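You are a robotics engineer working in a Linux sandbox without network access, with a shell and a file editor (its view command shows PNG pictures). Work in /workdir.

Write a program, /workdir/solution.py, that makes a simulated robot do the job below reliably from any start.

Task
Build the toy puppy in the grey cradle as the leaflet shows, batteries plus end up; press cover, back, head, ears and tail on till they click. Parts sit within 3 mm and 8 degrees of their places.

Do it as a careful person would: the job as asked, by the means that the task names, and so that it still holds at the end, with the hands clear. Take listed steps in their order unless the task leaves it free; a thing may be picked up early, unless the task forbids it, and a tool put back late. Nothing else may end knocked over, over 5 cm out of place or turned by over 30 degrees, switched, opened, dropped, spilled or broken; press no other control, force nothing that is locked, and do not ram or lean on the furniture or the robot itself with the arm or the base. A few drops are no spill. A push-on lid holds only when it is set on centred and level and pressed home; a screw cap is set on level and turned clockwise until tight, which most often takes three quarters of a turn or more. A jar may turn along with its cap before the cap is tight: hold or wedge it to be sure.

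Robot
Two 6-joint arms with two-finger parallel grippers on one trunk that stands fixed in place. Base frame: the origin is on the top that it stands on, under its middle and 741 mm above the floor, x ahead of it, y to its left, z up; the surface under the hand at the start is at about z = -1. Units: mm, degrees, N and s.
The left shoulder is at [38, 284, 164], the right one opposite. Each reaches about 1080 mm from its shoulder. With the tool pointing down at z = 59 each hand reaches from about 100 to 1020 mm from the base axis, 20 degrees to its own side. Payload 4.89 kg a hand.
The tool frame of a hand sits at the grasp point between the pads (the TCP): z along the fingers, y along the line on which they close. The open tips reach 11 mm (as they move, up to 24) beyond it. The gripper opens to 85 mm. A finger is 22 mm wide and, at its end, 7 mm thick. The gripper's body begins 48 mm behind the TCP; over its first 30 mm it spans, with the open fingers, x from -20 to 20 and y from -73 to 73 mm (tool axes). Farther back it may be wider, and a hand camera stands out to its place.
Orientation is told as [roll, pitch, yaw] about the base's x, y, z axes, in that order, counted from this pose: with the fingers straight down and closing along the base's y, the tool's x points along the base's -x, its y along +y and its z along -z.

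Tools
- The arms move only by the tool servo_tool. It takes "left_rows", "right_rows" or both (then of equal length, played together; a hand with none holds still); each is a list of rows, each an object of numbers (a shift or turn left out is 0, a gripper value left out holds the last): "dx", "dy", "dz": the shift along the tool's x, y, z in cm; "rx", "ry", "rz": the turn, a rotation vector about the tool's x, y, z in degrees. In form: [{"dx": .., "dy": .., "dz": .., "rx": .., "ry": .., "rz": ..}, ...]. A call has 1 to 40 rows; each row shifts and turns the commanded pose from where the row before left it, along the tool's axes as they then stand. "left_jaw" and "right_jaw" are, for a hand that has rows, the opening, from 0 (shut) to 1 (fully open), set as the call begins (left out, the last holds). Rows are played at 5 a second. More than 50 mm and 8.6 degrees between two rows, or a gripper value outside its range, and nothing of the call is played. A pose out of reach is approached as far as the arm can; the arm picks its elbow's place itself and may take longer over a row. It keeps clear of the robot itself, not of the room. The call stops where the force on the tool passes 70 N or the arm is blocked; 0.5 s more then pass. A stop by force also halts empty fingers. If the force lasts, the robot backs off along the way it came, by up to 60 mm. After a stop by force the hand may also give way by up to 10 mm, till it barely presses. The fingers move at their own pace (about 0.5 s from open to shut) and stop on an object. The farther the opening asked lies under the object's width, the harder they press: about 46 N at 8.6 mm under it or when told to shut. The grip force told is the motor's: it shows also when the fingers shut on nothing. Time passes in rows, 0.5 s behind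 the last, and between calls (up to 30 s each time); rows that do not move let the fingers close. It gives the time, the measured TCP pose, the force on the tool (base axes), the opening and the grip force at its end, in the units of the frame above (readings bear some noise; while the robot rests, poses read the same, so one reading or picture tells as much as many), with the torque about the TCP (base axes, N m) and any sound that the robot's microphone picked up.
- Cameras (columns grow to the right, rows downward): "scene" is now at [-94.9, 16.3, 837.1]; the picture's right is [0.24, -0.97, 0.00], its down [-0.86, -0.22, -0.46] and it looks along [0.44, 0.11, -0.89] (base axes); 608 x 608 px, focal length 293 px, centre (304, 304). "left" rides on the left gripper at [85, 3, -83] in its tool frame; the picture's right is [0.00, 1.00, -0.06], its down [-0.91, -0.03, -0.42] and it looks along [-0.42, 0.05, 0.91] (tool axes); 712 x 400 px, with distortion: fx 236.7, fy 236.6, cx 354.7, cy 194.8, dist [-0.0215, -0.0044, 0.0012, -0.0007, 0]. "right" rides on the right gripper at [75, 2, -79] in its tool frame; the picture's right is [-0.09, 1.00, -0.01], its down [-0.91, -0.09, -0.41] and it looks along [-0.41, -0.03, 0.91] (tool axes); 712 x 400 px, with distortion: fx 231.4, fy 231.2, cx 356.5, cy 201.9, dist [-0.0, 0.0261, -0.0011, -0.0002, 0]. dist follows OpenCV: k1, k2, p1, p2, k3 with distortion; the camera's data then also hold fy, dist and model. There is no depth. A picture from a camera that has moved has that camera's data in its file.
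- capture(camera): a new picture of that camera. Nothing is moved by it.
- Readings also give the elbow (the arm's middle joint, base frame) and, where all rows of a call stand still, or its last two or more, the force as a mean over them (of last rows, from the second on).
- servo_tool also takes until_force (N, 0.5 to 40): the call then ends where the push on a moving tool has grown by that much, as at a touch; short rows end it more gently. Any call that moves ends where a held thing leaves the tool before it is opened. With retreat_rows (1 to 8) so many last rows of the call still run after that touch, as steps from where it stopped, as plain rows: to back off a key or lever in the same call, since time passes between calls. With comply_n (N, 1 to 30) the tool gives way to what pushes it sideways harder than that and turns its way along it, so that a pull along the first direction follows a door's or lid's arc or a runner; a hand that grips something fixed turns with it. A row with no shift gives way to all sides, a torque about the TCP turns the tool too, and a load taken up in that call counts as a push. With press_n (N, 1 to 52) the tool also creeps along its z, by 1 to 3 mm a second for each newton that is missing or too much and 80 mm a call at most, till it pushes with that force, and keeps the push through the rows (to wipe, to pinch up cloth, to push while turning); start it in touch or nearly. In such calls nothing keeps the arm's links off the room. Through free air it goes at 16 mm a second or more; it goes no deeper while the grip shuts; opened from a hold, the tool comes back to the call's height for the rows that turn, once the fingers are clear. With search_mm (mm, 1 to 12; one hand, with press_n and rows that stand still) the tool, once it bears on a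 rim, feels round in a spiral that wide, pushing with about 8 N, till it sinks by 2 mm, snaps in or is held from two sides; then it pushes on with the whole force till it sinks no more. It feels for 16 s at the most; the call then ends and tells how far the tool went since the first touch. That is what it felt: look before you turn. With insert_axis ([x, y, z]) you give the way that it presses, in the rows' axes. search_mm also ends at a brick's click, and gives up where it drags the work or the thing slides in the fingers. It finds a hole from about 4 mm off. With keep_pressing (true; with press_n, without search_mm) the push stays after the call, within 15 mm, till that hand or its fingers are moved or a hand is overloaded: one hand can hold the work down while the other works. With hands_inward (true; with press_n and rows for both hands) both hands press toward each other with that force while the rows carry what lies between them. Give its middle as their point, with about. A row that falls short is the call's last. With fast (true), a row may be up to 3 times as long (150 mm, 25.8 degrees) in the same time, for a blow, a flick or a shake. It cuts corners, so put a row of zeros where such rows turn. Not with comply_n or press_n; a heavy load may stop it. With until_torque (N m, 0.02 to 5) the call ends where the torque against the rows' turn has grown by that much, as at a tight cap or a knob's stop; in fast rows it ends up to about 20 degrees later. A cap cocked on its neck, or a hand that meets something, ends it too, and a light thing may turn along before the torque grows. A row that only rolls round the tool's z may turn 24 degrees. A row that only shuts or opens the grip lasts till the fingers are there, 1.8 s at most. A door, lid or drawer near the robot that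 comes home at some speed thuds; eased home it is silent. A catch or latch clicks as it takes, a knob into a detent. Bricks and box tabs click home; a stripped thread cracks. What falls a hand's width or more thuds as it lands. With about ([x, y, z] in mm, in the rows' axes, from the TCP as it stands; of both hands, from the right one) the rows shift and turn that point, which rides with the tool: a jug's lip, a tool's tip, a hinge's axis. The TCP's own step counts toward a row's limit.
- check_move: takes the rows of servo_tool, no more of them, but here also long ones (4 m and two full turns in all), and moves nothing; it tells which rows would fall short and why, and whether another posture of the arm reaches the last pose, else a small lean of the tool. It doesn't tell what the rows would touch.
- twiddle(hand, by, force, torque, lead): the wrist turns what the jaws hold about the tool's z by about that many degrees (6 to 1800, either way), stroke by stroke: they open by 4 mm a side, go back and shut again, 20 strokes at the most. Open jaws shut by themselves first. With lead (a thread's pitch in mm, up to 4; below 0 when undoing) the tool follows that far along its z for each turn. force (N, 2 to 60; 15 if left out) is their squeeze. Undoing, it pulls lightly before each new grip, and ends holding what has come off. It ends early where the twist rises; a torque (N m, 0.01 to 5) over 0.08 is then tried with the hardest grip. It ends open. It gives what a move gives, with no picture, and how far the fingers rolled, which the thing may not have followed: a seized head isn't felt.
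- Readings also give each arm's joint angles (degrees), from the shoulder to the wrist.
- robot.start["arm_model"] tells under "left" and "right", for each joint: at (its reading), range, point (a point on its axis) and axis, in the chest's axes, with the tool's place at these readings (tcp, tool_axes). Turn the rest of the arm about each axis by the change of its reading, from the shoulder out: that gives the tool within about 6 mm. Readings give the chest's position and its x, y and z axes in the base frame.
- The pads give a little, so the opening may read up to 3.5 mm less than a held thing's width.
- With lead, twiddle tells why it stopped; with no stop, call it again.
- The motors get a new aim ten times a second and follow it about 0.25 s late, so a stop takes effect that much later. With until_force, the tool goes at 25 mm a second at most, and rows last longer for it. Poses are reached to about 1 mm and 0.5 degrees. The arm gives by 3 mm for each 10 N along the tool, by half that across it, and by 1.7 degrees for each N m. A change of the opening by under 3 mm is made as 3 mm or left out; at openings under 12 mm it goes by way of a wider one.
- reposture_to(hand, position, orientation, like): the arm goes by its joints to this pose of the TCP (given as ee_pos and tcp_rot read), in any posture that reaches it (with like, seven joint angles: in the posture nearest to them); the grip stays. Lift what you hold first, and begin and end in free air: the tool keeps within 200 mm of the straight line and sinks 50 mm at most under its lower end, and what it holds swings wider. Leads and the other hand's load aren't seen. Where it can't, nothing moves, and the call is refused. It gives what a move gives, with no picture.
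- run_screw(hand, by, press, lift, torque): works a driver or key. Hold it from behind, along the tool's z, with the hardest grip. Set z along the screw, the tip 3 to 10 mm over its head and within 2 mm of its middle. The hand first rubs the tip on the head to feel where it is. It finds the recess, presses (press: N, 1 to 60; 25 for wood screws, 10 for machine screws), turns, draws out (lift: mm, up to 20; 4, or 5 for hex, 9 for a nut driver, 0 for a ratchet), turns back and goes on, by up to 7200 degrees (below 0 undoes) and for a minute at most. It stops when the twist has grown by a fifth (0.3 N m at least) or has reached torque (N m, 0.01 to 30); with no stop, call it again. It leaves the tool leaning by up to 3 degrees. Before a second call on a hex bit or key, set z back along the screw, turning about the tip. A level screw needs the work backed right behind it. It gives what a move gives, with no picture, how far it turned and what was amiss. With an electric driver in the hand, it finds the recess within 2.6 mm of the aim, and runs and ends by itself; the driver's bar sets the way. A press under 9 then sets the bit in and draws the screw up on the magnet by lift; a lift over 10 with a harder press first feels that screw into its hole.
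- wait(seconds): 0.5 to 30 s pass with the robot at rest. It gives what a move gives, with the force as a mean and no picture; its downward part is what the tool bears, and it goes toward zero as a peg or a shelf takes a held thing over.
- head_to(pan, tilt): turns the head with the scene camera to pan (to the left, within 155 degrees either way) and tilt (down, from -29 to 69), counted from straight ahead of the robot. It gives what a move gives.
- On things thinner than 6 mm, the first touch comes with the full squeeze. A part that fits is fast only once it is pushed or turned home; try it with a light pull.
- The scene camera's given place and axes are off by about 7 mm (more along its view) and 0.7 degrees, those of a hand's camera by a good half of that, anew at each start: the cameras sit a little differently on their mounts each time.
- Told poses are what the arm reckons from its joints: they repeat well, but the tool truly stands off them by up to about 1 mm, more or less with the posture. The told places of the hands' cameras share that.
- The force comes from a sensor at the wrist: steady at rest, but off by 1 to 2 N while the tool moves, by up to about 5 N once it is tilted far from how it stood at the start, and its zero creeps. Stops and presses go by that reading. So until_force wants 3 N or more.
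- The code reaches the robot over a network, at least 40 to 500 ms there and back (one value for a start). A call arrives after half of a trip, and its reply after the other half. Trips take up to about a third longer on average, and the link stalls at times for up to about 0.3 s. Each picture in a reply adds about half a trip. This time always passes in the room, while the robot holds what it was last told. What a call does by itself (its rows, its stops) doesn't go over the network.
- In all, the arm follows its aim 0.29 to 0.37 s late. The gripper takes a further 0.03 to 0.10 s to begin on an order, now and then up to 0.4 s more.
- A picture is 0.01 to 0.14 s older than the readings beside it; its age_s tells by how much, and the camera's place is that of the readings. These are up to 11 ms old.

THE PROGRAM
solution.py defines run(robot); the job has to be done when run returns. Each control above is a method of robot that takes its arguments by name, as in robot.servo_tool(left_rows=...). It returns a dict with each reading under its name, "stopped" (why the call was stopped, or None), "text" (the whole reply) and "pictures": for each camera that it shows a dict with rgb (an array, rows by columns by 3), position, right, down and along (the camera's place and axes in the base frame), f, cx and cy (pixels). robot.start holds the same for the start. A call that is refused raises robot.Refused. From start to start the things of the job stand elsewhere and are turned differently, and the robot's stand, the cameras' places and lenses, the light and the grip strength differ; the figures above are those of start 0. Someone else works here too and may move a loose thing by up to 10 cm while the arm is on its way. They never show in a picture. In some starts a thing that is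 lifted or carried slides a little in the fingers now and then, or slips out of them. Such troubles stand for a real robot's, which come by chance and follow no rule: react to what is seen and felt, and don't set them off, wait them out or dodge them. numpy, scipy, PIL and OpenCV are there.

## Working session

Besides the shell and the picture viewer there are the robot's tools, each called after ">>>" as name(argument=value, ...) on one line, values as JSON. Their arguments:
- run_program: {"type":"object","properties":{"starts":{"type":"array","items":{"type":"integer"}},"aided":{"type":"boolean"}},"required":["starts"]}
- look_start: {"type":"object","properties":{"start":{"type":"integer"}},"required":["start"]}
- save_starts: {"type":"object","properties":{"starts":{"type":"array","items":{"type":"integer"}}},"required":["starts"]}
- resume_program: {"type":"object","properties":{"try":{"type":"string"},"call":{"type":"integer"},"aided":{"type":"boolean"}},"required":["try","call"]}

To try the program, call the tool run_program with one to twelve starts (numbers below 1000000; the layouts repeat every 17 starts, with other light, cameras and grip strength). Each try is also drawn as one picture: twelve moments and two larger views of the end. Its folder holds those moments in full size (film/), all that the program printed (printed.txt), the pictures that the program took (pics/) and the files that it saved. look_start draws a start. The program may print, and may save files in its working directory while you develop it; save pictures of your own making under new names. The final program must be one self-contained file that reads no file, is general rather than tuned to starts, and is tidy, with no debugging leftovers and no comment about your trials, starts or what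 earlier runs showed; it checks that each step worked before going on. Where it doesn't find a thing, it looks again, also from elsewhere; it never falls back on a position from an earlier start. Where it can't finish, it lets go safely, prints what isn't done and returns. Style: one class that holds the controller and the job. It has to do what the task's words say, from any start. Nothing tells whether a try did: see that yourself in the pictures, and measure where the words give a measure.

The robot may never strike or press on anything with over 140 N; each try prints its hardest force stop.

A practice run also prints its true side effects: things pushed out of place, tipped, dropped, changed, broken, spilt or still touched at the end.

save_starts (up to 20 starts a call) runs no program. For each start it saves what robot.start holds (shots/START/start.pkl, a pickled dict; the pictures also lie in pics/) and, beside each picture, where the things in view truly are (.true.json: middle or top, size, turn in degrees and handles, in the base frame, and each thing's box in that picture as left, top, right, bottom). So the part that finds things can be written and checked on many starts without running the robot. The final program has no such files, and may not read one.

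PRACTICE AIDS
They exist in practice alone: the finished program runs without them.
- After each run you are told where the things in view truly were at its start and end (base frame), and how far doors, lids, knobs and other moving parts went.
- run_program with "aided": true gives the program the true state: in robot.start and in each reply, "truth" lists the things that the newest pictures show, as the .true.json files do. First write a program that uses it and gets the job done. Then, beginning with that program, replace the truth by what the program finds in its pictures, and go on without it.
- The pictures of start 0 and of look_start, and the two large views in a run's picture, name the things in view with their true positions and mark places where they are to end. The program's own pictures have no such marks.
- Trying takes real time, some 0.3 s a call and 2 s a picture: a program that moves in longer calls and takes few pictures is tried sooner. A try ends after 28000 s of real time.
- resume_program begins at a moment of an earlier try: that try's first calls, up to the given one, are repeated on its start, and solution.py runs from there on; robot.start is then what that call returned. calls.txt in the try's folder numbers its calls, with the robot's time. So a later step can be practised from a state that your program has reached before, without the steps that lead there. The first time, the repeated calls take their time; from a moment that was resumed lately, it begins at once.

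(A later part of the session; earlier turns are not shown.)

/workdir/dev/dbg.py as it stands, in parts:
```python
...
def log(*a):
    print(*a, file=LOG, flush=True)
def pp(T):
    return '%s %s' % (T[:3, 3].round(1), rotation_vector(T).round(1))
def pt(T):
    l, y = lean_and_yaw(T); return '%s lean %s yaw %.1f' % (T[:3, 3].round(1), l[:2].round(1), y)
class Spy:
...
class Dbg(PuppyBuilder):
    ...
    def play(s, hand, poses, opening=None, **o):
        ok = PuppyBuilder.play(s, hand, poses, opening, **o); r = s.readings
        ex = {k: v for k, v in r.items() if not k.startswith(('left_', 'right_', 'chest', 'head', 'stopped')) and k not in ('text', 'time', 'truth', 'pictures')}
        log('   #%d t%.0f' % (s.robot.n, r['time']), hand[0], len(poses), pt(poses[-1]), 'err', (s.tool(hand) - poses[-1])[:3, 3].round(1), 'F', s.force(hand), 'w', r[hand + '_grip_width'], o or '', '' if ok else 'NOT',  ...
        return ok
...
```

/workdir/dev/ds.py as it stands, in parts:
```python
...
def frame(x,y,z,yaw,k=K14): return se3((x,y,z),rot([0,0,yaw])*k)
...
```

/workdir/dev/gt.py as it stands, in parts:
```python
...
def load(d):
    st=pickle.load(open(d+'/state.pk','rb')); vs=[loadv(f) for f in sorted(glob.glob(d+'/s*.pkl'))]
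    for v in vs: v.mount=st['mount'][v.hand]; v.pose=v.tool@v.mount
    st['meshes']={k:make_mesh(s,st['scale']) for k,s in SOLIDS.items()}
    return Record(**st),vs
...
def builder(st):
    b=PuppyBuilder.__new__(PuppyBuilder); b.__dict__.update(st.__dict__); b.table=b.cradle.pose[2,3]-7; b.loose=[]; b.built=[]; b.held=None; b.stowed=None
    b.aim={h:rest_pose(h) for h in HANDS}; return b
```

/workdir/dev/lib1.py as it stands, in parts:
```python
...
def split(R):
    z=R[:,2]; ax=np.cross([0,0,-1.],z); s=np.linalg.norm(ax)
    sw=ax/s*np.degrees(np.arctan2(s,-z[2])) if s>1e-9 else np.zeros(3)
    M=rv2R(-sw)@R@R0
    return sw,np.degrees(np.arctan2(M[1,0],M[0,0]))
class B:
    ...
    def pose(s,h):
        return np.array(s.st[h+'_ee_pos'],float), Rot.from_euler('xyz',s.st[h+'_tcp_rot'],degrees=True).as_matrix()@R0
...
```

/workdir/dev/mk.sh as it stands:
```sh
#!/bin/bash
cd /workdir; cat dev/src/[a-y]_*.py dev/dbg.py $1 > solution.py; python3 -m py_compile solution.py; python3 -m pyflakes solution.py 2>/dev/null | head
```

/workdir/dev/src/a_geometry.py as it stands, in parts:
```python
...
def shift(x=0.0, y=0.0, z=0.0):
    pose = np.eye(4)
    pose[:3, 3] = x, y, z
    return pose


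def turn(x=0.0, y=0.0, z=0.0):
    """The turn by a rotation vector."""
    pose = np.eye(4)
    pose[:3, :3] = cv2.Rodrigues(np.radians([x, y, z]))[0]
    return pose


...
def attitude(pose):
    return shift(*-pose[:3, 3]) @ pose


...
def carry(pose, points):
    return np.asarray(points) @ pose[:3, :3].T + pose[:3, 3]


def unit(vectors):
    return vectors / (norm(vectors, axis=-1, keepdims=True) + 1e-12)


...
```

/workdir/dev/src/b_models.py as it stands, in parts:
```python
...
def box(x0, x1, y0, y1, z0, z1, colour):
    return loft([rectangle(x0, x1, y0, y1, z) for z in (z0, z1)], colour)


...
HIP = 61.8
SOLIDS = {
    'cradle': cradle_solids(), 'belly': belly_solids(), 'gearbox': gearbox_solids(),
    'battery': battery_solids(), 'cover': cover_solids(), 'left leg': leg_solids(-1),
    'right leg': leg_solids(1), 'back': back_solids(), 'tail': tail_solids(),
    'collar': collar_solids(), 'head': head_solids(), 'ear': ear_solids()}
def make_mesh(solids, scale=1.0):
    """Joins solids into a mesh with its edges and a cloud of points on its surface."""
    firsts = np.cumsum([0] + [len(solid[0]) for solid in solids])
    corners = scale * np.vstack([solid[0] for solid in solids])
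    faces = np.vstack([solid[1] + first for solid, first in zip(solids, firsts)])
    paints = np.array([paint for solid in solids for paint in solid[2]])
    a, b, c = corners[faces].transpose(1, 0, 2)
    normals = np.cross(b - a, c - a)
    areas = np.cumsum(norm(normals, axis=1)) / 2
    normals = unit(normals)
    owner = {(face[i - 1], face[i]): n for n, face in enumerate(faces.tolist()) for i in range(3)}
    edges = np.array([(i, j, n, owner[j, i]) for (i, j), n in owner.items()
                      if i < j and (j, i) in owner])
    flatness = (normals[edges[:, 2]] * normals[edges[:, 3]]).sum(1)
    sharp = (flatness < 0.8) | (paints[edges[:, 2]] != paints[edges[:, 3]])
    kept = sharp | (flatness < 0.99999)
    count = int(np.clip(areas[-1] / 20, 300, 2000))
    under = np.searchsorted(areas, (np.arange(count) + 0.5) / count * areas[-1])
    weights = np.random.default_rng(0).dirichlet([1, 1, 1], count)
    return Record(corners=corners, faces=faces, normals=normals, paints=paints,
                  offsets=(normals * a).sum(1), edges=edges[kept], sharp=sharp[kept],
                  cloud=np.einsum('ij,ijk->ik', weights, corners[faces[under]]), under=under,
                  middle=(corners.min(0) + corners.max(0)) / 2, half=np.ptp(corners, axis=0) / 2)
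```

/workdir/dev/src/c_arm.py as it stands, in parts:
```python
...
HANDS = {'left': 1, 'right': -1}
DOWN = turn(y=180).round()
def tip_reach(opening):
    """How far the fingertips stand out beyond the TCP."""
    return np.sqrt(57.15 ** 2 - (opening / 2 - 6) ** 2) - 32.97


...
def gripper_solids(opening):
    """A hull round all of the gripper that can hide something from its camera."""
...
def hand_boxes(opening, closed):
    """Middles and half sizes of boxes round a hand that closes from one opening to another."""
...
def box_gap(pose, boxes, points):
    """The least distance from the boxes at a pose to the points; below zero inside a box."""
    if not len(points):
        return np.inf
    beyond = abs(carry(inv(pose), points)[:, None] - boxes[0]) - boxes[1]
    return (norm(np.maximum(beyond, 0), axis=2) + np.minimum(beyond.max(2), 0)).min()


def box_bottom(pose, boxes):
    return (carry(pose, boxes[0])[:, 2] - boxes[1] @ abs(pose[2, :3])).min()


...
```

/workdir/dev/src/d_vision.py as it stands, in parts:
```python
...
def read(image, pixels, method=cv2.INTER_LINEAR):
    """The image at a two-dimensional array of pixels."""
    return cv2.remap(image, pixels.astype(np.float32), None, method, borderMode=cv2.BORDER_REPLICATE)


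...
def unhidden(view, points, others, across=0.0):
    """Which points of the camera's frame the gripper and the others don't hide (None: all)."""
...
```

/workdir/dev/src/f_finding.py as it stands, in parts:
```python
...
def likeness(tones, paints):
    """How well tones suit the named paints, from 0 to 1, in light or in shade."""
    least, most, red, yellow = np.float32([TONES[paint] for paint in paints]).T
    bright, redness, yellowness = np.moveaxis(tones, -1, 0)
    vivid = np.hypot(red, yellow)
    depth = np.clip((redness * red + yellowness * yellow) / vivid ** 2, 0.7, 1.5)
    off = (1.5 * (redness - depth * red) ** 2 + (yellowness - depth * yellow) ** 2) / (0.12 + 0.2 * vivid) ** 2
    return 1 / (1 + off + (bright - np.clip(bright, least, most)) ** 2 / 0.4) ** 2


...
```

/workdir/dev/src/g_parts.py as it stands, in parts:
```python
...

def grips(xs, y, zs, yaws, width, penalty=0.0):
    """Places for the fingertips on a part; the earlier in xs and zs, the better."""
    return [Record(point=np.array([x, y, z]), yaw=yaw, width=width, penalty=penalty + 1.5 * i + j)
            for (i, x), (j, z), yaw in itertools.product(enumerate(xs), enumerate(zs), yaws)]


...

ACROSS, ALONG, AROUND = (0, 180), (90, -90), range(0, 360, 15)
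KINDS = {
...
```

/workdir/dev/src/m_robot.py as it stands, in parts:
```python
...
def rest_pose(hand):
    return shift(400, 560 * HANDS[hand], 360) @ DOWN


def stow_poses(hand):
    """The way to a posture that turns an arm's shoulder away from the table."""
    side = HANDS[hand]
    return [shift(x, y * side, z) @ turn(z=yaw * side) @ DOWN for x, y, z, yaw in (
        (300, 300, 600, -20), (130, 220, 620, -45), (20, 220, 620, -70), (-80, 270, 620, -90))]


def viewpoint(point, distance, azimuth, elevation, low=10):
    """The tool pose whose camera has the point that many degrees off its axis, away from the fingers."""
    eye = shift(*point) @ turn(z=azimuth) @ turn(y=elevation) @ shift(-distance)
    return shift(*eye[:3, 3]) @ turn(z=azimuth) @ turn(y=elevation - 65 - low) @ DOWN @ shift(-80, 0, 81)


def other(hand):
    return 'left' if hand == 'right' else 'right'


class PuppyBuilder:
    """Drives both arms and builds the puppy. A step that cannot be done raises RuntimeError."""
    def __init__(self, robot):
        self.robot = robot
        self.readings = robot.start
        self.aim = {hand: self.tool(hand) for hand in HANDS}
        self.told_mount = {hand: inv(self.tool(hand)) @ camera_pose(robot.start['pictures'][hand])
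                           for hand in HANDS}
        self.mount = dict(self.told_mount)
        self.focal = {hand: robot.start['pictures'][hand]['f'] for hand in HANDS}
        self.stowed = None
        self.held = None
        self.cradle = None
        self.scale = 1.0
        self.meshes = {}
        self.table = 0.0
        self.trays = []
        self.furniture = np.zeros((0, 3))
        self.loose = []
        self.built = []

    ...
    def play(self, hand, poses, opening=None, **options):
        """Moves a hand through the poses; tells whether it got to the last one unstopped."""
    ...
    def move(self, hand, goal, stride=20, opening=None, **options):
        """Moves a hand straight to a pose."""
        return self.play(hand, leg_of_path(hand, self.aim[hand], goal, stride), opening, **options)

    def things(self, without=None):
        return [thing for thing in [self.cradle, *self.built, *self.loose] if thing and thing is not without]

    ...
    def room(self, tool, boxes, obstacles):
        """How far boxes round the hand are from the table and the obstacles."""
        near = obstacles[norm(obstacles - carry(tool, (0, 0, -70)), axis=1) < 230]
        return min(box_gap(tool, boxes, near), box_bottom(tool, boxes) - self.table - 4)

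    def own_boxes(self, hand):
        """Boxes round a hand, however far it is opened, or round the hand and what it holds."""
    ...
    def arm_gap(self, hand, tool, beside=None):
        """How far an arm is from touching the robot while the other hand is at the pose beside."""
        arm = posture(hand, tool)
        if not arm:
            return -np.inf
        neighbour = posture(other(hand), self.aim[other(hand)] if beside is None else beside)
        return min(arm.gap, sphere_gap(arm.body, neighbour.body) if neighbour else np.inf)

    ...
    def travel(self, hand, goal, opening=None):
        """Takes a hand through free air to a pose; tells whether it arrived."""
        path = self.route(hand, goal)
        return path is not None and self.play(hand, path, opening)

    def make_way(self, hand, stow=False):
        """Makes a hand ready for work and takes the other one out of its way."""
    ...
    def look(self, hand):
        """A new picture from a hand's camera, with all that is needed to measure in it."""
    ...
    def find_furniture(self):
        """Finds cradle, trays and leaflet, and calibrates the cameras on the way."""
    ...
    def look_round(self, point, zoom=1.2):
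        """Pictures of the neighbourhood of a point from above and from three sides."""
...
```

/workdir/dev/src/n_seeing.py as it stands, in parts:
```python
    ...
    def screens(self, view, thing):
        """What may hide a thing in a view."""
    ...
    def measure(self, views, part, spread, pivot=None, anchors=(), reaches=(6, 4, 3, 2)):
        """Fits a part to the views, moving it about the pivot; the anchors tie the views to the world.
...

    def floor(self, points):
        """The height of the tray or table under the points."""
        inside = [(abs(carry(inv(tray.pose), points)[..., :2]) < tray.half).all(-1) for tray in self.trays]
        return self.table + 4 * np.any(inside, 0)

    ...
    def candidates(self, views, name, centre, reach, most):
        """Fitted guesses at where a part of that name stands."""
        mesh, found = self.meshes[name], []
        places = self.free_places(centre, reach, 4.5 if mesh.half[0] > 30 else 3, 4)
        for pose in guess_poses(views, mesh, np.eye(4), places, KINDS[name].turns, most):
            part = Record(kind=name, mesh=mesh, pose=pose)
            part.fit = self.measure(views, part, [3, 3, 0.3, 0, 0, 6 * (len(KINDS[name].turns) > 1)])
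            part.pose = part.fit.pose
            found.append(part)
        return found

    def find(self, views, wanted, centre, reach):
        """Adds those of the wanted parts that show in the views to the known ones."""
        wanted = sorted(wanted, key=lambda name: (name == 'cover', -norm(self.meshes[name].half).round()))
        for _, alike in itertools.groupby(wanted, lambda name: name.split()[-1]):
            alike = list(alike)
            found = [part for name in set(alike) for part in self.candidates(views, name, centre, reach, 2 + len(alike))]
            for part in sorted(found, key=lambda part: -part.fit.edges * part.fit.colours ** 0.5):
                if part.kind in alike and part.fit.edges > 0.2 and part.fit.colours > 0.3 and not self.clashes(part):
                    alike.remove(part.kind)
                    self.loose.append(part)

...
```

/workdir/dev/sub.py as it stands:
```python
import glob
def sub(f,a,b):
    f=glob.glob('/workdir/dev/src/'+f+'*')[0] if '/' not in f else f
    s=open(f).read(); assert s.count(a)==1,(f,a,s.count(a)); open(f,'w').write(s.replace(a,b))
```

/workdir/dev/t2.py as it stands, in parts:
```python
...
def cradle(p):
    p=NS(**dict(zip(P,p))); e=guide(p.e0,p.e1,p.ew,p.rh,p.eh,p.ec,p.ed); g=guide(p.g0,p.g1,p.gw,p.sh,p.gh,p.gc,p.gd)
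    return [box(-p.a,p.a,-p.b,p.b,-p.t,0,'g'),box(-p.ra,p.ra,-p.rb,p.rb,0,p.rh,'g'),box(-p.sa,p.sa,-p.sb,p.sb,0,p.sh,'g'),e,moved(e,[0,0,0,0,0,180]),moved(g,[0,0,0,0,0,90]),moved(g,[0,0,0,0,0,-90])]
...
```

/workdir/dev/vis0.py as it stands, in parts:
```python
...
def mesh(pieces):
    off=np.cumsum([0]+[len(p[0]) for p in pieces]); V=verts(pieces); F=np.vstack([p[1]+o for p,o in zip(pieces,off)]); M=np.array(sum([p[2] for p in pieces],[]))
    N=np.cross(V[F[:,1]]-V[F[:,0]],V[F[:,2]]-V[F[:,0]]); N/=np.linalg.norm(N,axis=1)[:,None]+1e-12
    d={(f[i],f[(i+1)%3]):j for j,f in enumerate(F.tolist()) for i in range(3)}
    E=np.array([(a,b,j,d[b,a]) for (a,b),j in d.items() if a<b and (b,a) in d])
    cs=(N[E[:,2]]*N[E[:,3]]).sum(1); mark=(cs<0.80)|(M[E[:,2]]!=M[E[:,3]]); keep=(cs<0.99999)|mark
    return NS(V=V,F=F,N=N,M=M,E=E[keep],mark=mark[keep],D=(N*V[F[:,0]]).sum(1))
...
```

View /tmp/o.png

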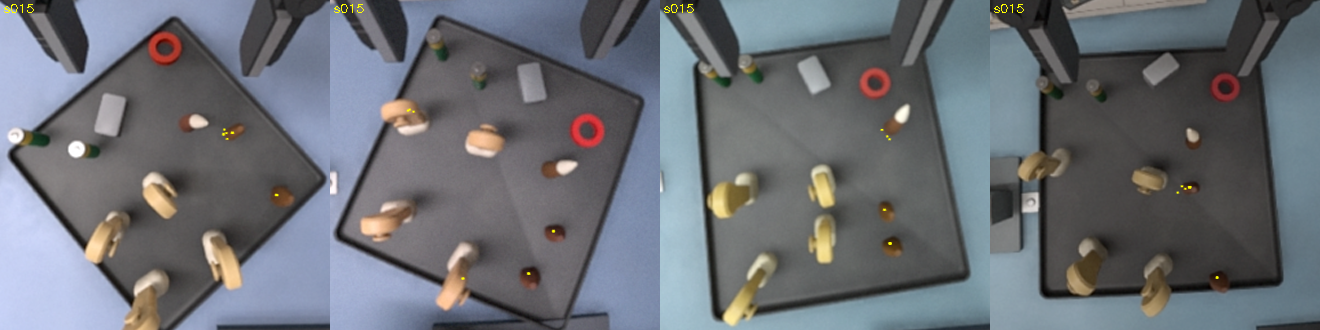

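```bash
cd /workdir && python3 - <<'E'
exec(open('/workdir/dev/sub.py').read())
sub('f_','(1.5 * (redness - depth * red) ** 2 + (yellowness - depth * yellow) ** 2) / (0.12 + 0.2 * vivid) ** 2','((redness - depth * red) ** 2 + (yellowness - depth * yellow) ** 2) / (0.11 + 0.27 * vivid) ** 2')
sub('n_','''[3, 3, 0.3, 0, 0, 6 * (len(KINDS[name].turns) > 1)])''','''self.leeway(part, 3, 0.3, 0, 30), reaches=(6, 4, 3, 3, 2))''')
sub('n_','part.fit.colours > 0.3','part.fit.colours > 0.22')
sub('n_','''    def floor(self''','''    def leeway(self, part, sideways, upward, tilt, yaw):
        return [sideways, sideways, upward, tilt, tilt, yaw * (len(KINDS[part.kind].turns) > 1)]

    def floor(self''')
sub('m_','box_bottom(tool, boxes) - self.table - 4','box_bottom(tool, boxes) - self.table - 2')
sub('b_','300, 2000','300, 2500')
E
cat >> dev/src/n_seeing.py <<'E'
    def take_stock(self):
        """Finds the kit: the big parts lie in one tray and the small ones in the other."""
        names = [name for name, _, _ in LEAFLET]
        big = [name for name in names if self.meshes[name].half[0] > 30]
        views = [self.look_round(carry(tray.pose, (0, 0, 15))) for tray in self.trays]
        backs = [max((part.fit.edges for part in self.candidates(seen, 'back', tray.pose, tray.half.max(), 2)), default=0)
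                 for seen, tray in zip(views, self.trays)]
        for seen, tray, back in zip(views, self.trays, backs):
            self.find(seen, [name for name in names if (name in big) == (back == max(backs))], tray.pose, tray.half.max())

E
python3 - <<'E'
s=open('/workdir/dev/src/n_seeing.py').read().replace('\n\n\n    def','\n\n    def'); open('/workdir/dev/src/n_seeing.py','w').write(s)
E
cat > dev/src/o_planning.py <<'E'
    # ---- choosing grips

    def holds(self, part):
        """The ways to hold a part, each with the tool's pose in the part's frame."""
        for grip, tilt in itertools.product(KINDS[part.kind].grips, (0, 15, -15, 30, -30, 42, -42, 52, -52)):
            width, point = self.scale * grip.width, self.scale * grip.point
            tool = (shift(*point) @ turn(z=grip.yaw) @ turn(y=tilt) @ DOWN
                    @ shift(np.clip(tilt / 7, -5, 5), 0, 5 - tip_reach(width)))
            yield Record(tool=tool, point=point, width=width, cost=grip.penalty + abs(tilt) / 12)

    def reaches(self, hand, tool, rise, beside):
        return all(self.arm_gap(hand, shift(z=z) @ tool, beside) > 6 for z in (0, rise / 2, rise))

    def shaft_room(self, tool, opening, width, obstacles):
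        """The room round a hand that comes straight down to a pose and closes there."""
        return min(self.room(shift(z=z) @ tool, hand_boxes(opening, width), obstacles) for z in (0, 22))

    def plan(self, part, seats):
        """The best hand and hold for taking a part to one of the seats, or None."""
        obstacles, best = self.obstacles(part), Record(cost=np.inf)
        options = [(hold.cost - side * part.pose[1, 3] / 200, hand, hold)
                   for hold in self.holds(part) for hand, side in HANDS.items()]
        for cost, hand, hold in sorted(options, key=lambda option: option[0]):
            pick, resting = part.pose @ hold.tool, rest_pose(other(hand))
            if cost >= best.cost or not self.reaches(hand, pick, 115, stow_poses(other(hand))[-1]):
                continue
            stow = not self.reaches(hand, pick, 115, resting)
            palm = [sizes[-3:] for sizes in hand_boxes(hold.width, hold.width)]
            if cost + 5 * stow >= best.cost or box_gap(hold.tool, palm, part.mesh.cloud) < 2:
                continue
            room = self.shaft_room(pick, hold.width + 7, hold.width, obstacles)
            cost += 5 * stow + 0.6 * max(0, 7 - room)
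            if room < 2 or cost >= best.cost:
                continue
            for seat in sorted(seats, key=lambda seat: (seat @ hold.tool)[0, 0]):
                if (self.reaches(hand, seat @ hold.tool, 90, resting)
                        and self.shaft_room(seat @ hold.tool, hold.width + 7, hold.width, obstacles) > 1):
                    best = Record(cost=cost, hand=hand, hold=hold, stow=stow, seat=seat)
                    break
        if best.cost == np.inf:
            return None
        best.opening = next(opening for opening in best.hold.width + np.array([18, 12, 7]) if opening < best.hold.width + 8
                            or self.shaft_room(part.pose @ best.hold.tool, opening + 6, best.hold.width, obstacles) > 2)
        return best

    def clear_above(self, tool, boxes):
        """The lowest pose straight above a pose at which the boxes are clear of everything."""
        obstacles = self.obstacles()
        while self.room(tool, boxes, obstacles) < 20:
            tool = shift(z=5) @ tool
        return tool

    def seats(self, name, base, place):
        """The poses, alike to the eye, in which a part sits where the leaflet shows it."""
        base = next(thing for thing in [self.cradle, *self.built] if thing.kind == base)
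        return [base.pose @ shift(*self.scale * np.array(place)) @ turn(z=yaw)
                for yaw in range(0, 360, KINDS[name].period)]

    def watch(self, hand, part):
        """A picture in which a free hand sees as much as it can of a part that the other hand holds."""
        point, obstacles, options = carry(part.pose, part.mesh.middle * [1, 1, 0.5]), self.obstacles(), []
        holder = self.tool(other(hand))
        own = unit(point - (holder @ self.mount[other(hand)])[:3, 3])
        skin = carry(part.pose, part.mesh.cloud[::len(part.mesh.cloud) // 100])
        for azimuth, elevation in itertools.product(range(0, 360, 15), (30, 45, 60)):
            for distance in (170, 200, 240, 290):
                tool = viewpoint(point, distance, azimuth, elevation)
                if self.arm_gap(hand, tool) > 15 and self.room(tool, self.own_boxes(hand), obstacles) > 20:
                    view = Record(hand=hand, pose=tool @ self.mount[hand], mount=self.mount[hand],
                                  gripper=self.open_gripper)
                    shown = unhidden(view, carry(inv(view.pose), skin), self.screens(view, part)).mean()
                    apart = norm(np.cross(own, unit(point - view.pose[:3, 3])))
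                    options.append((shown * apart * (0.5 + abs(view.pose[:3, 2] @ holder[:3, 1])) / distance, tool))
                    break
        for _, tool in sorted(options, key=lambda option: -option[0])[:8]:
            if self.travel(hand, tool, 76):
                return self.look(hand)
        return None

E
cat > dev/src/p_job.py <<'E'
    # ---- picking up

    def pick(self, part, plan):
        hand, hold = plan.hand, plan.hold
        self.make_way(hand, plan.stow)
        self.travel(hand, self.clear_above(part.pose @ hold.tool, self.own_boxes(hand)), 76)
        fit = self.measure([self.look(hand)], part, self.leeway(part, 2, 0, 0, 8))
        part.pose = fit.pose
        self.move(hand, self.aim[hand], opening=plan.opening)
        self.move(hand, part.pose @ hold.tool, 5, until_force=5)
        fit = self.measure([self.look(hand)], part, self.leeway(part, 1, 0, 0, 4))
        part.pose = fit.pose
        self.play(hand, [self.aim[hand]] * 4, max(0, hold.width - 12))
        self.loose.remove(part)
        self.held = Record(hand=hand, part=part, pose=inv(self.tool(hand)) @ part.pose, hold=hold)
        self.move(hand, self.clear_above(self.aim[hand], self.own_boxes(hand)), 12)

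    def measure_held(self, views, anchors=(), loose=1.0):
        held = self.held
        tool = views[0].tool
        held.part.pose = tool @ held.pose
        pivot = shift(*carry(held.part.pose, held.hold.point)) @ attitude(tool)
        return self.measure(views, held.part, [loose, 1, loose, 1, 3 * loose, 3 * (len(KINDS[held.part.kind].turns) > 1)], pivot, anchors)

    def put(self, seat):
        held = self.held
        hand, part, kind = held.hand, held.part, KINDS[held.part.kind]
        self.make_way(hand)
        goal = seat @ inv(held.pose)
        self.travel(hand, self.clear_above(goal, self.own_boxes(hand)))
        self.move(hand, shift(z=kind.entry + 12) @ goal, 5, until_force=5)
        own = self.look(hand)
        anchors = [self.cradle, *self.built]
        self.measure_held([own], anchors)
        side = self.watch(other(hand), part)
        fit = self.measure_held([own, side] if side else [own], anchors)
        held.pose = inv(own.tool) @ fit.pose
        goal = fit.slack @ seat @ inv(held.pose)
        self.move(hand, shift(z=kind.entry + 4) @ goal, 3)
        self.move(hand, shift(z=-4) @ goal, 2, until_force=6)
        log('HEIGHT', (self.tool(hand) - goal)[:3, 3])
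        if kind.clicks:
            self.play(hand, [self.aim[hand]] * 10, press_n=45, insert_axis=(-self.aim[hand][2, :3]).tolist())
            log('HEIGHT', (self.tool(hand) - goal)[:3, 3])
        self.move(hand, self.tool(hand), opening=held.hold.width + 7)
        self.held = None
        part.pose = seat
        self.built.append(part)
        self.move(hand, self.clear_above(self.aim[hand], self.own_boxes(hand)), 10)
        self.move(hand, self.aim[hand], opening=76)
        fit = self.measure([self.look(hand)] + ([self.look(other(hand))] if side else []), part, self.leeway(part, 2, 2, 3, 3), anchors=anchors)
        part.pose = fit.pose

    def build(self, first=0, last=15):
        for name, base, place in LEAFLET[first:last]:
            plans = [(self.plan(part, self.seats(name, base, place)), part) for part in self.loose if part.kind == name]
            plan, part = min((pair for pair in plans if pair[0]), key=lambda pair: pair[0].cost)
            self.pick(part, plan)
            self.put(plan.seat)


E
python3 - <<'E'
exec(open('/workdir/dev/sub.py').read())
sub('m_','''        self.stowed = None
        self.held = None
''','''        self.open_gripper = make_mesh(gripper_solids(76))
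        self.stowed = None
        self.held = None
''')
E
cat > dev/t6.py <<'E'
exec(open('dev/gt.py').read())
for d in sys.argv[1:]:
    st,vs=load(d); gt=pickle.load(open(d+'/gt.pk','rb')); t0=time.time(); b=builder(st); out=d[9:]+' '
    b.loose=[Record(kind=k,pose=P,mesh=st.meshes[k]) for k,P,*_ in gt]
    for name,base,place in LEAFLET:
        S=b.seats(name,base,place)
        plans=[(b.plan(p,S),p) for p in b.loose if p.kind==name]
        pl,p=min(plans,key=lambda q:q[0].cost if q[0] else 99)
        out+=name[:3]+':'+('%s%d/%.0f%s '%(pl.hand[0],round(np.degrees(np.arcsin(pl.hold.tool[2,0]))),pl.cost,'S'*pl.stow) if pl else 'NONE ')
        b.loose=[q for q in b.loose if q is not p]; p.pose=S[0]; b.built.append(p)
    print(out,round(time.time()-t0),flush=True)
E
ls -d runs/01[12]_start* | OMP_NUM_THREADS=1 xargs -P2 -n7 python3 dev/t6.py
```

```text
start4 bel:l0/9S gea:r0/-2 bat:l0/-2 bat:l0/-2 cov:l0/-0 lef:r52/10S lef:r0/6S rig:l0/-1 rig:r0/6S bac:r0/-2 tai:l0/-0 col:l0/1 hea:r0/-2 ear:l0/0 ear:l0/0  6
start16 bel:NONE gea:l0/-2 bat:r0/-1 bat:r0/-1 cov:NONE lef:NONE lef:r0/-0 rig:r0/-1 rig:r0/-1 bac:l0/-2 tai:r0/-0 col:r42/6 hea:l-15/-1 ear:r15/1 ear:r-30/4  10
start5 bel:r0/7S gea:l0/-1 bat:r0/-1 bat:r0/-1 cov:r0/-0 lef:NONE lef:r0/-1 rig:r0/-1 rig:r0/-1 bac:l0/-2 tai:r0/1 col:r0/1 hea:l0/-1 ear:r0/-0 ear:r0/-0  4
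start0 bel:r0/7S gea:l0/-2 bat:r0/-1 bat:r0/-0 cov:r-15/2 lef:NONE lef:NONE rig:r0/-1 rig:NONE bac:l0/-2 tai:r0/-0 col:r0/1 hea:l-15/-1 ear:r0/-0 ear:r0/-0  9
start1 bel:l0/-1 gea:l0/-2 bat:r0/-1 bat:r0/-1 cov:r0/-0 lef:r0/-2 lef:r0/-1 rig:r0/-1 rig:r0/-1 bac:l0/-2 tai:r0/-0 col:NONE hea:l0/-2 ear:r0/-1 ear:NONE  5
start6 bel:NONE gea:r0/-2 bat:l0/-1 bat:l0/-1 cov:NONE lef:r52/10S lef:l0/-1 rig:l0/-1 rig:l0/-1 bac:r0/-2 tai:l0/1 col:NONE hea:r15/1 ear:l0/1 ear:NONE  15
start10 bel:l30/5 gea:l0/-1 bat:r0/-2 bat:r0/-2 cov:r0/-1 lef:r52/3 lef:r0/-2 rig:r0/-2 rig:r0/-1 bac:l0/-1 tai:r0/-1 col:r0/-0 hea:l-15/1 ear:l15/10S ear:NONE  3
start7 bel:r-15/0 gea:r0/-1 bat:l0/-3 bat:l0/-2 cov:l0/-1 lef:NONE lef:NONE rig:l0/-3 rig:l0/-2 bac:r0/-1 tai:l0/-1 col:l0/0 hea:r0/-1 ear:l15/1 ear:r0/8S  3
start11 bel:l15/2 gea:l0/0 bat:r0/-1 bat:r0/-1 cov:r0/-1 lef:NONE lef:NONE rig:NONE rig:NONE bac:l0/-1 tai:r0/-1 col:r15/3 hea:l0/-1 ear:r0/-1 ear:r-30/4  10
start2 bel:l30/5 gea:l0/2 bat:r0/-1 bat:r0/-1 cov:r0/-0 lef:l52/6 lef:NONE rig:r0/-1 rig:r0/-1 bac:l0/-2 tai:r0/-1 col:r0/0 hea:l15/-1 ear:r15/2 ear:l0/8S  4
start8 bel:r-42/4 gea:r0/-2 bat:l0/-1 bat:l0/-1 cov:l15/4 lef:r52/6 lef:l0/-1 rig:l0/-2 rig:l0/-1 bac:r0/-2 tai:l0/0 col:NONE hea:r0/-1 ear:l0/0 ear:l42/6  18
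start3 bel:l-15/1 gea:l0/-2 bat:r0/-1 bat:r0/-1 cov:r42/6 lef:NONE lef:r0/-1 rig:r0/-1 rig:r0/-1 bac:l0/-2 tai:r0/-1 col:r30/5 hea:l0/-2 ear:r-15/1 ear:r42/4  8
start9 bel:l15/1 gea:l0/-1 bat:r0/-1 bat:r0/-1 cov:NONE lef:NONE lef:NONE rig:NONE rig:NONE bac:l0/-2 tai:r0/-0 col:r0/0 hea:l-15/1 ear:r0/-0 ear:NONE  12
```

```bash
cd /workdir && python3 - <<'E'
exec(open('/workdir/dev/sub.py').read())
s=open('/workdir/dev/src/g_parts.py').read()
a=s.index('def grips'); b=s.index('LEAFLET')
s=s[:a]+'''def grips(points, depths, yaws, width, penalty=0.0):
    """Where the pads may bear on a part and how far the tips then reach past; the first are the best."""
    return [Record(point=np.array(point), depth=depth, yaw=yaw, width=width, penalty=penalty + 1.5 * i + j)
            for (i, point), (j, depth), yaw in itertools.product(enumerate(points), enumerate(depths), yaws)]


def kind(yaw_step, period, entry, clicks, holds):
    """period: the turn after which it looks the same; entry: how far above its seat it meets it."""
    return Record(turns=np.arange(0, period, yaw_step), period=period, entry=entry, clicks=clicks, grips=holds)


ACROSS, ALONG, AROUND = (0, 180), (90, -90), range(0, 360, 20)
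LEG = kind(15, 360, 23.5, False, grips([(0, 0, HIP)], (6, 3.5), ALONG, 30))
KINDS = {
    'belly': kind(6, 360, 14, False, grips([(-5, 0, 25), (-28, 0, 23), (28, 0, 23)], (8, 4), ACROSS, 58)),
    'gearbox': kind(8, 360, 38.5, False, grips([(0, 2.2, 58)], (14, 8), ACROSS, 39.9)),
    'battery': kind(20, 20, 34.7, False, grips([(0, 0, 45)], (8, 5), AROUND, 14.2)),
    'cover': kind(15, 180, 16, True, grips([(0, 0, 13)], (9, 5), ACROSS, 40) + grips([(0, 0, 13)], (9, 5), ALONG, 23)),
    'left leg': LEG, 'right leg': LEG,
    'back': kind(6, 360, 7, True, grips([(0, 0, 38), (-20, 0, 38), (20, 0, 38)], (14, 7), ACROSS, 58)),
    'tail': kind(15, 360, 8, True, grips([(0, 0, 9)], (6, 3), ACROSS, 18.4)),
    'collar': kind(20, 20, 22, False, grips([(0, 0, 7)], (5, 2.5), AROUND, 34)),
    'head': kind(15, 360, 12, True, grips([(0, 0, 23)], (10, 5), ACROSS, 54)),
    'ear': kind(20, 180, 7, True, grips([(0, 0, 9)], (6, 3), ALONG, 13))}

'''+s[b:]
open('/workdir/dev/src/g_parts.py','w').write(s)
sub('o_','''        for grip, tilt in itertools.product(KINDS[part.kind].grips, (0, 15, -15, 30, -30, 42, -42, 52, -52)):''','''        for grip, tilt, aside in itertools.product(KINDS[part.kind].grips, TILTS, (0, 4, -4, 7, -7)):''')
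sub('o_','shift(np.clip(tilt / 7, -5, 5), 0, 5 - tip_reach(width))','shift(aside, 0, grip.depth - tip_reach(width))')
sub('o_','cost=grip.penalty + abs(tilt) / 12','cost=grip.penalty + abs(tilt) / 12 + aside ** 2 / 25')
sub('g_','ACROSS, ALONG, AROUND =','TILTS = 0, 12, -12, 25, -25, 38, -38, 50, -50\nACROSS, ALONG, AROUND =')
sub('m_','''        near = obstacles[norm(obstacles - carry(tool, (0, 0, -70)), axis=1) < 230]
        return min(box_gap(tool, boxes, near), box_bottom(tool, boxes) - self.table - 2)''','''        return min(box_gap(tool, boxes, obstacles), box_bottom(tool, boxes) - self.table - 3)''')
sub('c_','''    """The least distance from the boxes at a pose to the points; below zero inside a box."""
    if not len(points):
        return np.inf
    beyond = abs(carry(inv(pose), points)[:, None] - boxes[0]) - boxes[1]
    return (norm(np.maximum(beyond, 0), axis=2) + np.minimum(beyond.max(2), 0)).min()''','''    """The least distance from the boxes at a pose to the points."""
    axes = carry(inv(pose), points).T.astype(np.float32, order='C')
    middles, halves = np.float32(boxes)[..., None]
    return np.sqrt((np.maximum(abs(axes - middles) - halves, 0) ** 2).sum(1).min(initial=np.inf))''')
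E
cat >> dev/dbg.py <<'E'
    def measure(s, views, part, *a, **k):
        f = PuppyBuilder.measure(s, views, part, *a, **k)
        if any(part is t for t in s.things()) or (s.held and s.held.part is part):
            c = shift(*part.pose[:3, 3])
            log('   fit', part.kind, [v.name for v in views], 'x', f.x, 'doubt', f.doubt, 'e %.2f c %.2f' % (f.edges, f.colours), 'slack', pp(inv(c) @ f.slack @ c))
        return f
    def save(s, tag):
        pickle.dump({k: v for k, v in s.__dict__.items() if k not in ('robot', 'readings')}, open('state_%d.pk' % s.robot.n, 'wb')); log('STATE', tag, s.robot.n)
    def pick(s, part, plan):
        s.save('pick ' + part.kind); log('PLAN', part.kind, pp(part.pose), plan.hand, 'cost %.1f' % plan.cost, pt(plan.hold.tool), plan.stow, plan.opening)
        return PuppyBuilder.pick(s, part, plan)
    def truth(s, word):
        return [(t['name'], t['centre'], t['yaw'], t['tilt'], t['foot_top_z']) for t in s.robot.last.get('truth') or [] if word in t['name'] and abs(t['centre'][1] - s.cradle.pose[1, 3]) < 110]
    def put(s, *a):
        k = s.held.part.kind; s.save('put ' + k); r = PuppyBuilder.put(s, *a); log('TRUTH', s.truth(k)); return r
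def make(robot, state=None, cls=Dbg):
    if not state: return cls(Spy(robot))
    b = cls.__new__(cls); b.__dict__.update(pickle.load(open(state, 'rb'))); b.robot = Spy(robot); b.readings = robot.start; b.robot.n = int(state.split('_')[-1][:-3])
    b.meshes = {k: make_mesh(v, b.scale) for k, v in SOLIDS.items()}
    for t in b.things() + ([b.held.part] if b.held else []): t.mesh = b.meshes[t.kind]
    return b
E
sed -i "s/if not k.startswith(('left_', 'right_', 'chest', 'head', 'stopped'))/if not k.startswith(('left_', 'right_', 'chest', 'head', 'stopped')) and 'joints allow' not in k/" dev/dbg.py
cat > dev/x3.py <<'E'
def run(robot):
    b=make(robot); b.find_furniture(); b.take_stock(); b.build()
E
ls -d runs/01[12]_start* | OMP_NUM_THREADS=1 xargs -P2 -n7 python3 dev/t6.py; dev/mk.sh dev/x3.py
```

```text
start4 bel:r50/5 gea:r0/-2 bat:l0/-2 bat:l0/-1 cov:l0/-0 lef:l12/2 lef:r0/8S rig:l0/1 rig:r0/8S bac:r0/-2 tai:l0/0 col:l0/1 hea:r0/-2 ear:l0/0 ear:l0/1  9
start16 bel:NONE gea:l0/-2 bat:r0/-1 bat:r0/-1 cov:NONE lef:r0/2 lef:r0/2 rig:r0/1 rig:r0/1 bac:l0/-2 tai:r0/-0 col:r0/3 hea:l-12/-2 ear:r12/2 ear:r25/4  13
start5 bel:r0/7S gea:l0/-1 bat:r0/-1 bat:r0/0 cov:r0/-0 lef:r12/2 lef:r0/1 rig:r0/1 rig:r0/1 bac:l0/-2 tai:r0/1 col:r0/1 hea:l-12/-1 ear:r0/0 ear:r0/0  7
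start0 bel:r0/7S gea:l0/-2 bat:r0/-1 bat:r0/0 cov:r0/1 lef:r12/2 lef:r0/1 rig:r0/1 rig:r0/2 bac:l0/-2 tai:r0/-0 col:r0/1 hea:l-12/-1 ear:r0/0 ear:r0/0  7
start6 bel:l-12/10S gea:r0/-2 bat:l0/-1 bat:l0/-0 cov:l12/5 lef:l12/2 lef:l0/1 rig:l0/1 rig:l0/1 bac:r0/-2 tai:l0/1 col:l0/3 hea:r12/0 ear:l0/1 ear:NONE  15
start7 bel:r-12/-0 gea:r0/-1 bat:l0/-3 bat:l0/-2 cov:l0/-1 lef:l12/1 lef:r-25/12S rig:l0/-1 rig:l0/-0 bac:r0/-1 tai:l0/-1 col:l0/0 hea:r0/-1 ear:l25/4 ear:l25/4  5
start1 bel:l0/-1 gea:l0/-2 bat:r0/-1 bat:r0/-1 cov:r0/-0 lef:r0/0 lef:r0/1 rig:r0/1 rig:r0/1 bac:l0/-2 tai:r0/-0 col:NONE hea:l0/-2 ear:r0/-0 ear:NONE  18
start10 bel:l25/5 gea:l0/-1 bat:r0/-2 bat:r0/-2 cov:r0/-1 lef:r0/0 lef:r12/1 rig:r0/0 rig:r0/0 bac:l0/-1 tai:r0/-1 col:r0/-0 hea:l-12/1 ear:l12/11S ear:NONE  5
start11 bel:l12/1 gea:l0/-0 bat:r0/-1 bat:r0/-0 cov:r0/-1 lef:r12/2 lef:r0/1 rig:r0/1 rig:r12/1 bac:l0/-1 tai:r0/-1 col:r0/1 hea:l0/-1 ear:r0/-1 ear:r25/4  6
start8 bel:r-38/4 gea:r0/-2 bat:l0/-1 bat:l0/-0 cov:l0/1 lef:l12/1 lef:l0/1 rig:l0/0 rig:l0/1 bac:r0/-2 tai:l0/0 col:NONE hea:r0/-1 ear:l0/0 ear:l12/4  22
start2 bel:l38/3 gea:l0/1 bat:r0/-1 bat:r0/-0 cov:r0/-0 lef:r12/2 lef:NONE rig:r0/1 rig:r0/1 bac:l0/-2 tai:r0/-1 col:r0/0 hea:l12/-1 ear:r12/3 ear:l0/8S  9
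start9 bel:l12/-1 gea:l0/-1 bat:r0/-1 bat:r0/0 cov:NONE lef:r12/2 lef:r0/1 rig:r0/1 rig:r0/1 bac:l0/-2 tai:r0/-0 col:r0/0 hea:l12/0 ear:r0/-0 ear:NONE  9
start3 bel:l-12/-0 gea:l0/-2 bat:r0/-1 bat:r0/0 cov:r0/4 lef:r12/2 lef:r0/1 rig:r0/1 rig:r0/1 bac:l0/-2 tai:r0/-1 col:r0/3 hea:l0/-2 ear:r-12/2 ear:r38/5  12
```

>>> run_program(starts=[11,7], aided=true)

```text
start 11: the program crashed; ended at 431 s after 190 calls; force stops 0; side effects: pp leg3 is still touched; pp leg2 was dropped, not set down; picture: runs/013_start11/film.png
truly, at the start (base frame, mm): belly shell middle [233.0, 258.0, 18.0], turned 96.0 degrees; tested gearbox middle [305.0, 186.0, 36.0], turned -166.0 degrees; green battery middle [431.0, -182.0, 23.0], turned 83.0 degrees; green battery middle [403.0, -237.0, 23.0], turned -136.0 degrees; left leg middle [334.0, -271.0, 35.0], turned -162.0 degrees; left leg middle [338.0, -223.0, 35.0], turned 107.0 degrees; right leg middle [261.0, -220.0, 35.0], turned -69.0 degrees; right leg middle [249.0, -305.0, 35.0], turned -96.0 degrees; red collar middle [412.0, -384.0, 4.0], turned -176.0 degrees; battery cover middle [399.0, -304.0, 8.0], turned 41.0 degrees; back shell middle [388.0, 237.0, 39.0], turned 75.0 degrees; puppy head middle [315.0, 299.0, 23.0], turned -123.0 degrees; brown ear middle [231.0, -375.0, 13.0], turned -44.0 degrees; brown ear middle [321.0, -338.0, 13.0], turned -37.0 degrees; puppy tail middle [364.0, -369.0, 21.0], turned -100.0 degrees; puppy leaflet middle [616.0, 85.0, 134.0], turned -83.0 degrees
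truly, at the end (base frame, mm): belly shell middle [311.0, -7.0, 59.0], turned -83.0 degrees; tested gearbox middle [309.0, 9.0, 82.0], turned -173.0 degrees; left leg middle [237.0, 13.0, 5.0], turned -169.0 degrees; left leg middle [224.0, -78.0, 4.0], turned 48.0 degrees; right leg middle [260.0, -220.0, 35.0], turned -69.0 degrees; right leg middle [249.0, -305.0, 35.0], turned -96.0 degrees; red collar middle [412.0, -384.0, 4.0], turned -176.0 degrees; battery cover middle [318.0, -66.0, 85.0], turned -83.0 degrees; back shell middle [388.0, 237.0, 39.0], turned 75.0 degrees; puppy head middle [315.0, 299.0, 23.0], turned -123.0 degrees; brown ear middle [231.0, -375.0, 13.0], turned -44.0 degrees; brown ear middle [321.0, -338.0, 13.0], turned -37.0 degrees; puppy tail middle [364.0, -369.0, 21.0], turned -100.0 degrees; limb tray middle [331.0, -291.0, 2.0], turned -92.0 degrees
Traceback (most recent call last):
  File "solution.py", line 1324, in run
    b=make(robot); b.find_furniture(); b.take_stock(); b.build()
                                                       ~~~~~~~^^
  File "solution.py", line 1260, in build
    self.pick(part, plan)
    ~~~~~~~~~^^^^^^^^^^^^
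  File "solution.py", line 1312, in pick
    return PuppyBuilder.pick(s, part, plan)
           ~~~~~~~~~~~~~~~~~^^^^^^^^^^^^^^^
  File "solution.py", line 1216, in pick
    self.loose.remove(part)
    ~~~~~~~~~~~~~~~~~^^^^^^
ValueError: The truth value of an array with more than one element is ambiguous. Use a.any() or a.all()

start 7: the program crashed; ended at 235 s after 88 calls; force stops 0; side effects: pp cell1 is still touched; picture: runs/013_start7/film.png
truly, at the start (base frame, mm): belly shell middle [115.0, -205.0, 20.0], turned 97.0 degrees; tested gearbox middle [218.0, -258.0, 40.0], turned 11.0 degrees; green battery middle [423.0, 536.0, 25.0], turned -116.0 degrees; green battery middle [433.0, 454.0, 25.0], turned 12.0 degrees; left leg middle [262.0, 515.0, 39.0], turned -28.0 degrees; left leg middle [235.0, 463.0, 39.0], turned 74.0 degrees; right leg middle [335.0, 520.0, 39.0], turned -51.0 degrees; right leg middle [342.0, 434.0, 39.0], turned 9.0 degrees; red collar middle [424.0, 335.0, 3.0], turned -149.0 degrees; battery cover middle [415.0, 410.0, 9.0], turned -136.0 degrees; back shell middle [322.0, -191.0, 43.0], turned 88.0 degrees; puppy head middle [210.0, -121.0, 26.0], turned -82.0 degrees; brown ear middle [255.0, 361.0, 14.0], turned -172.0 degrees; brown ear middle [300.0, 375.0, 14.0], turned -176.0 degrees; puppy tail middle [345.0, 366.0, 23.0], turned 164.0 degrees; toy bed middle [259.0, 1038.0, 15.0], turned -92.0 degrees
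truly, at the end (base frame, mm): belly shell middle [291.0, 126.0, 67.0], turned -92.0 degrees; tested gearbox middle [291.0, 145.0, 93.0], turned 178.0 degrees; green battery middle [423.0, 536.0, 25.0], turned -116.0 degrees; green battery middle [433.0, 454.0, 25.0], turned 12.0 degrees; left leg middle [262.0, 515.0, 39.0], turned -28.0 degrees; right leg middle [335.0, 520.0, 39.0], turned -51.0 degrees; right leg middle [342.0, 434.0, 39.0], turned 9.0 degrees; red collar middle [424.0, 335.0, 3.0], turned -149.0 degrees; battery cover middle [415.0, 410.0, 9.0], turned -136.0 degrees; back shell middle [322.0, -191.0, 43.0], turned 88.0 degrees; puppy head middle [210.0, -121.0, 26.0], turned -82.0 degrees; brown ear middle [300.0, 375.0, 14.0], turned -176.0 degrees; puppy tail middle [345.0, 366.0, 23.0], turned 164.0 degrees; limb tray middle [343.0, 433.0, 0.0], turned -93.0 degrees; puppy leaflet middle [625.0, 212.0, 125.0], turned -94.0 degrees
Traceback (most recent call last):
  File "solution.py", line 1324, in run
    b=make(robot); b.find_furniture(); b.take_stock(); b.build()
                                                       ~~~~~~~^^
  File "solution.py", line 1260, in build
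    self.pick(part, plan)
    ~~~~~~~~~^^^^^^^^^^^^
  File "solution.py", line 1312, in pick
    return PuppyBuilder.pick(s, part, plan)
           ~~~~~~~~~~~~~~~~~^^^^^^^^^^^^^^^
  File "solution.py", line 1216, in pick
    self.loose.remove(part)
    ~~~~~~~~~~~~~~~~~^^^^^^
ValueError: The truth value of an array with more than one element is ambiguous. Use a.any() or a.all()
```

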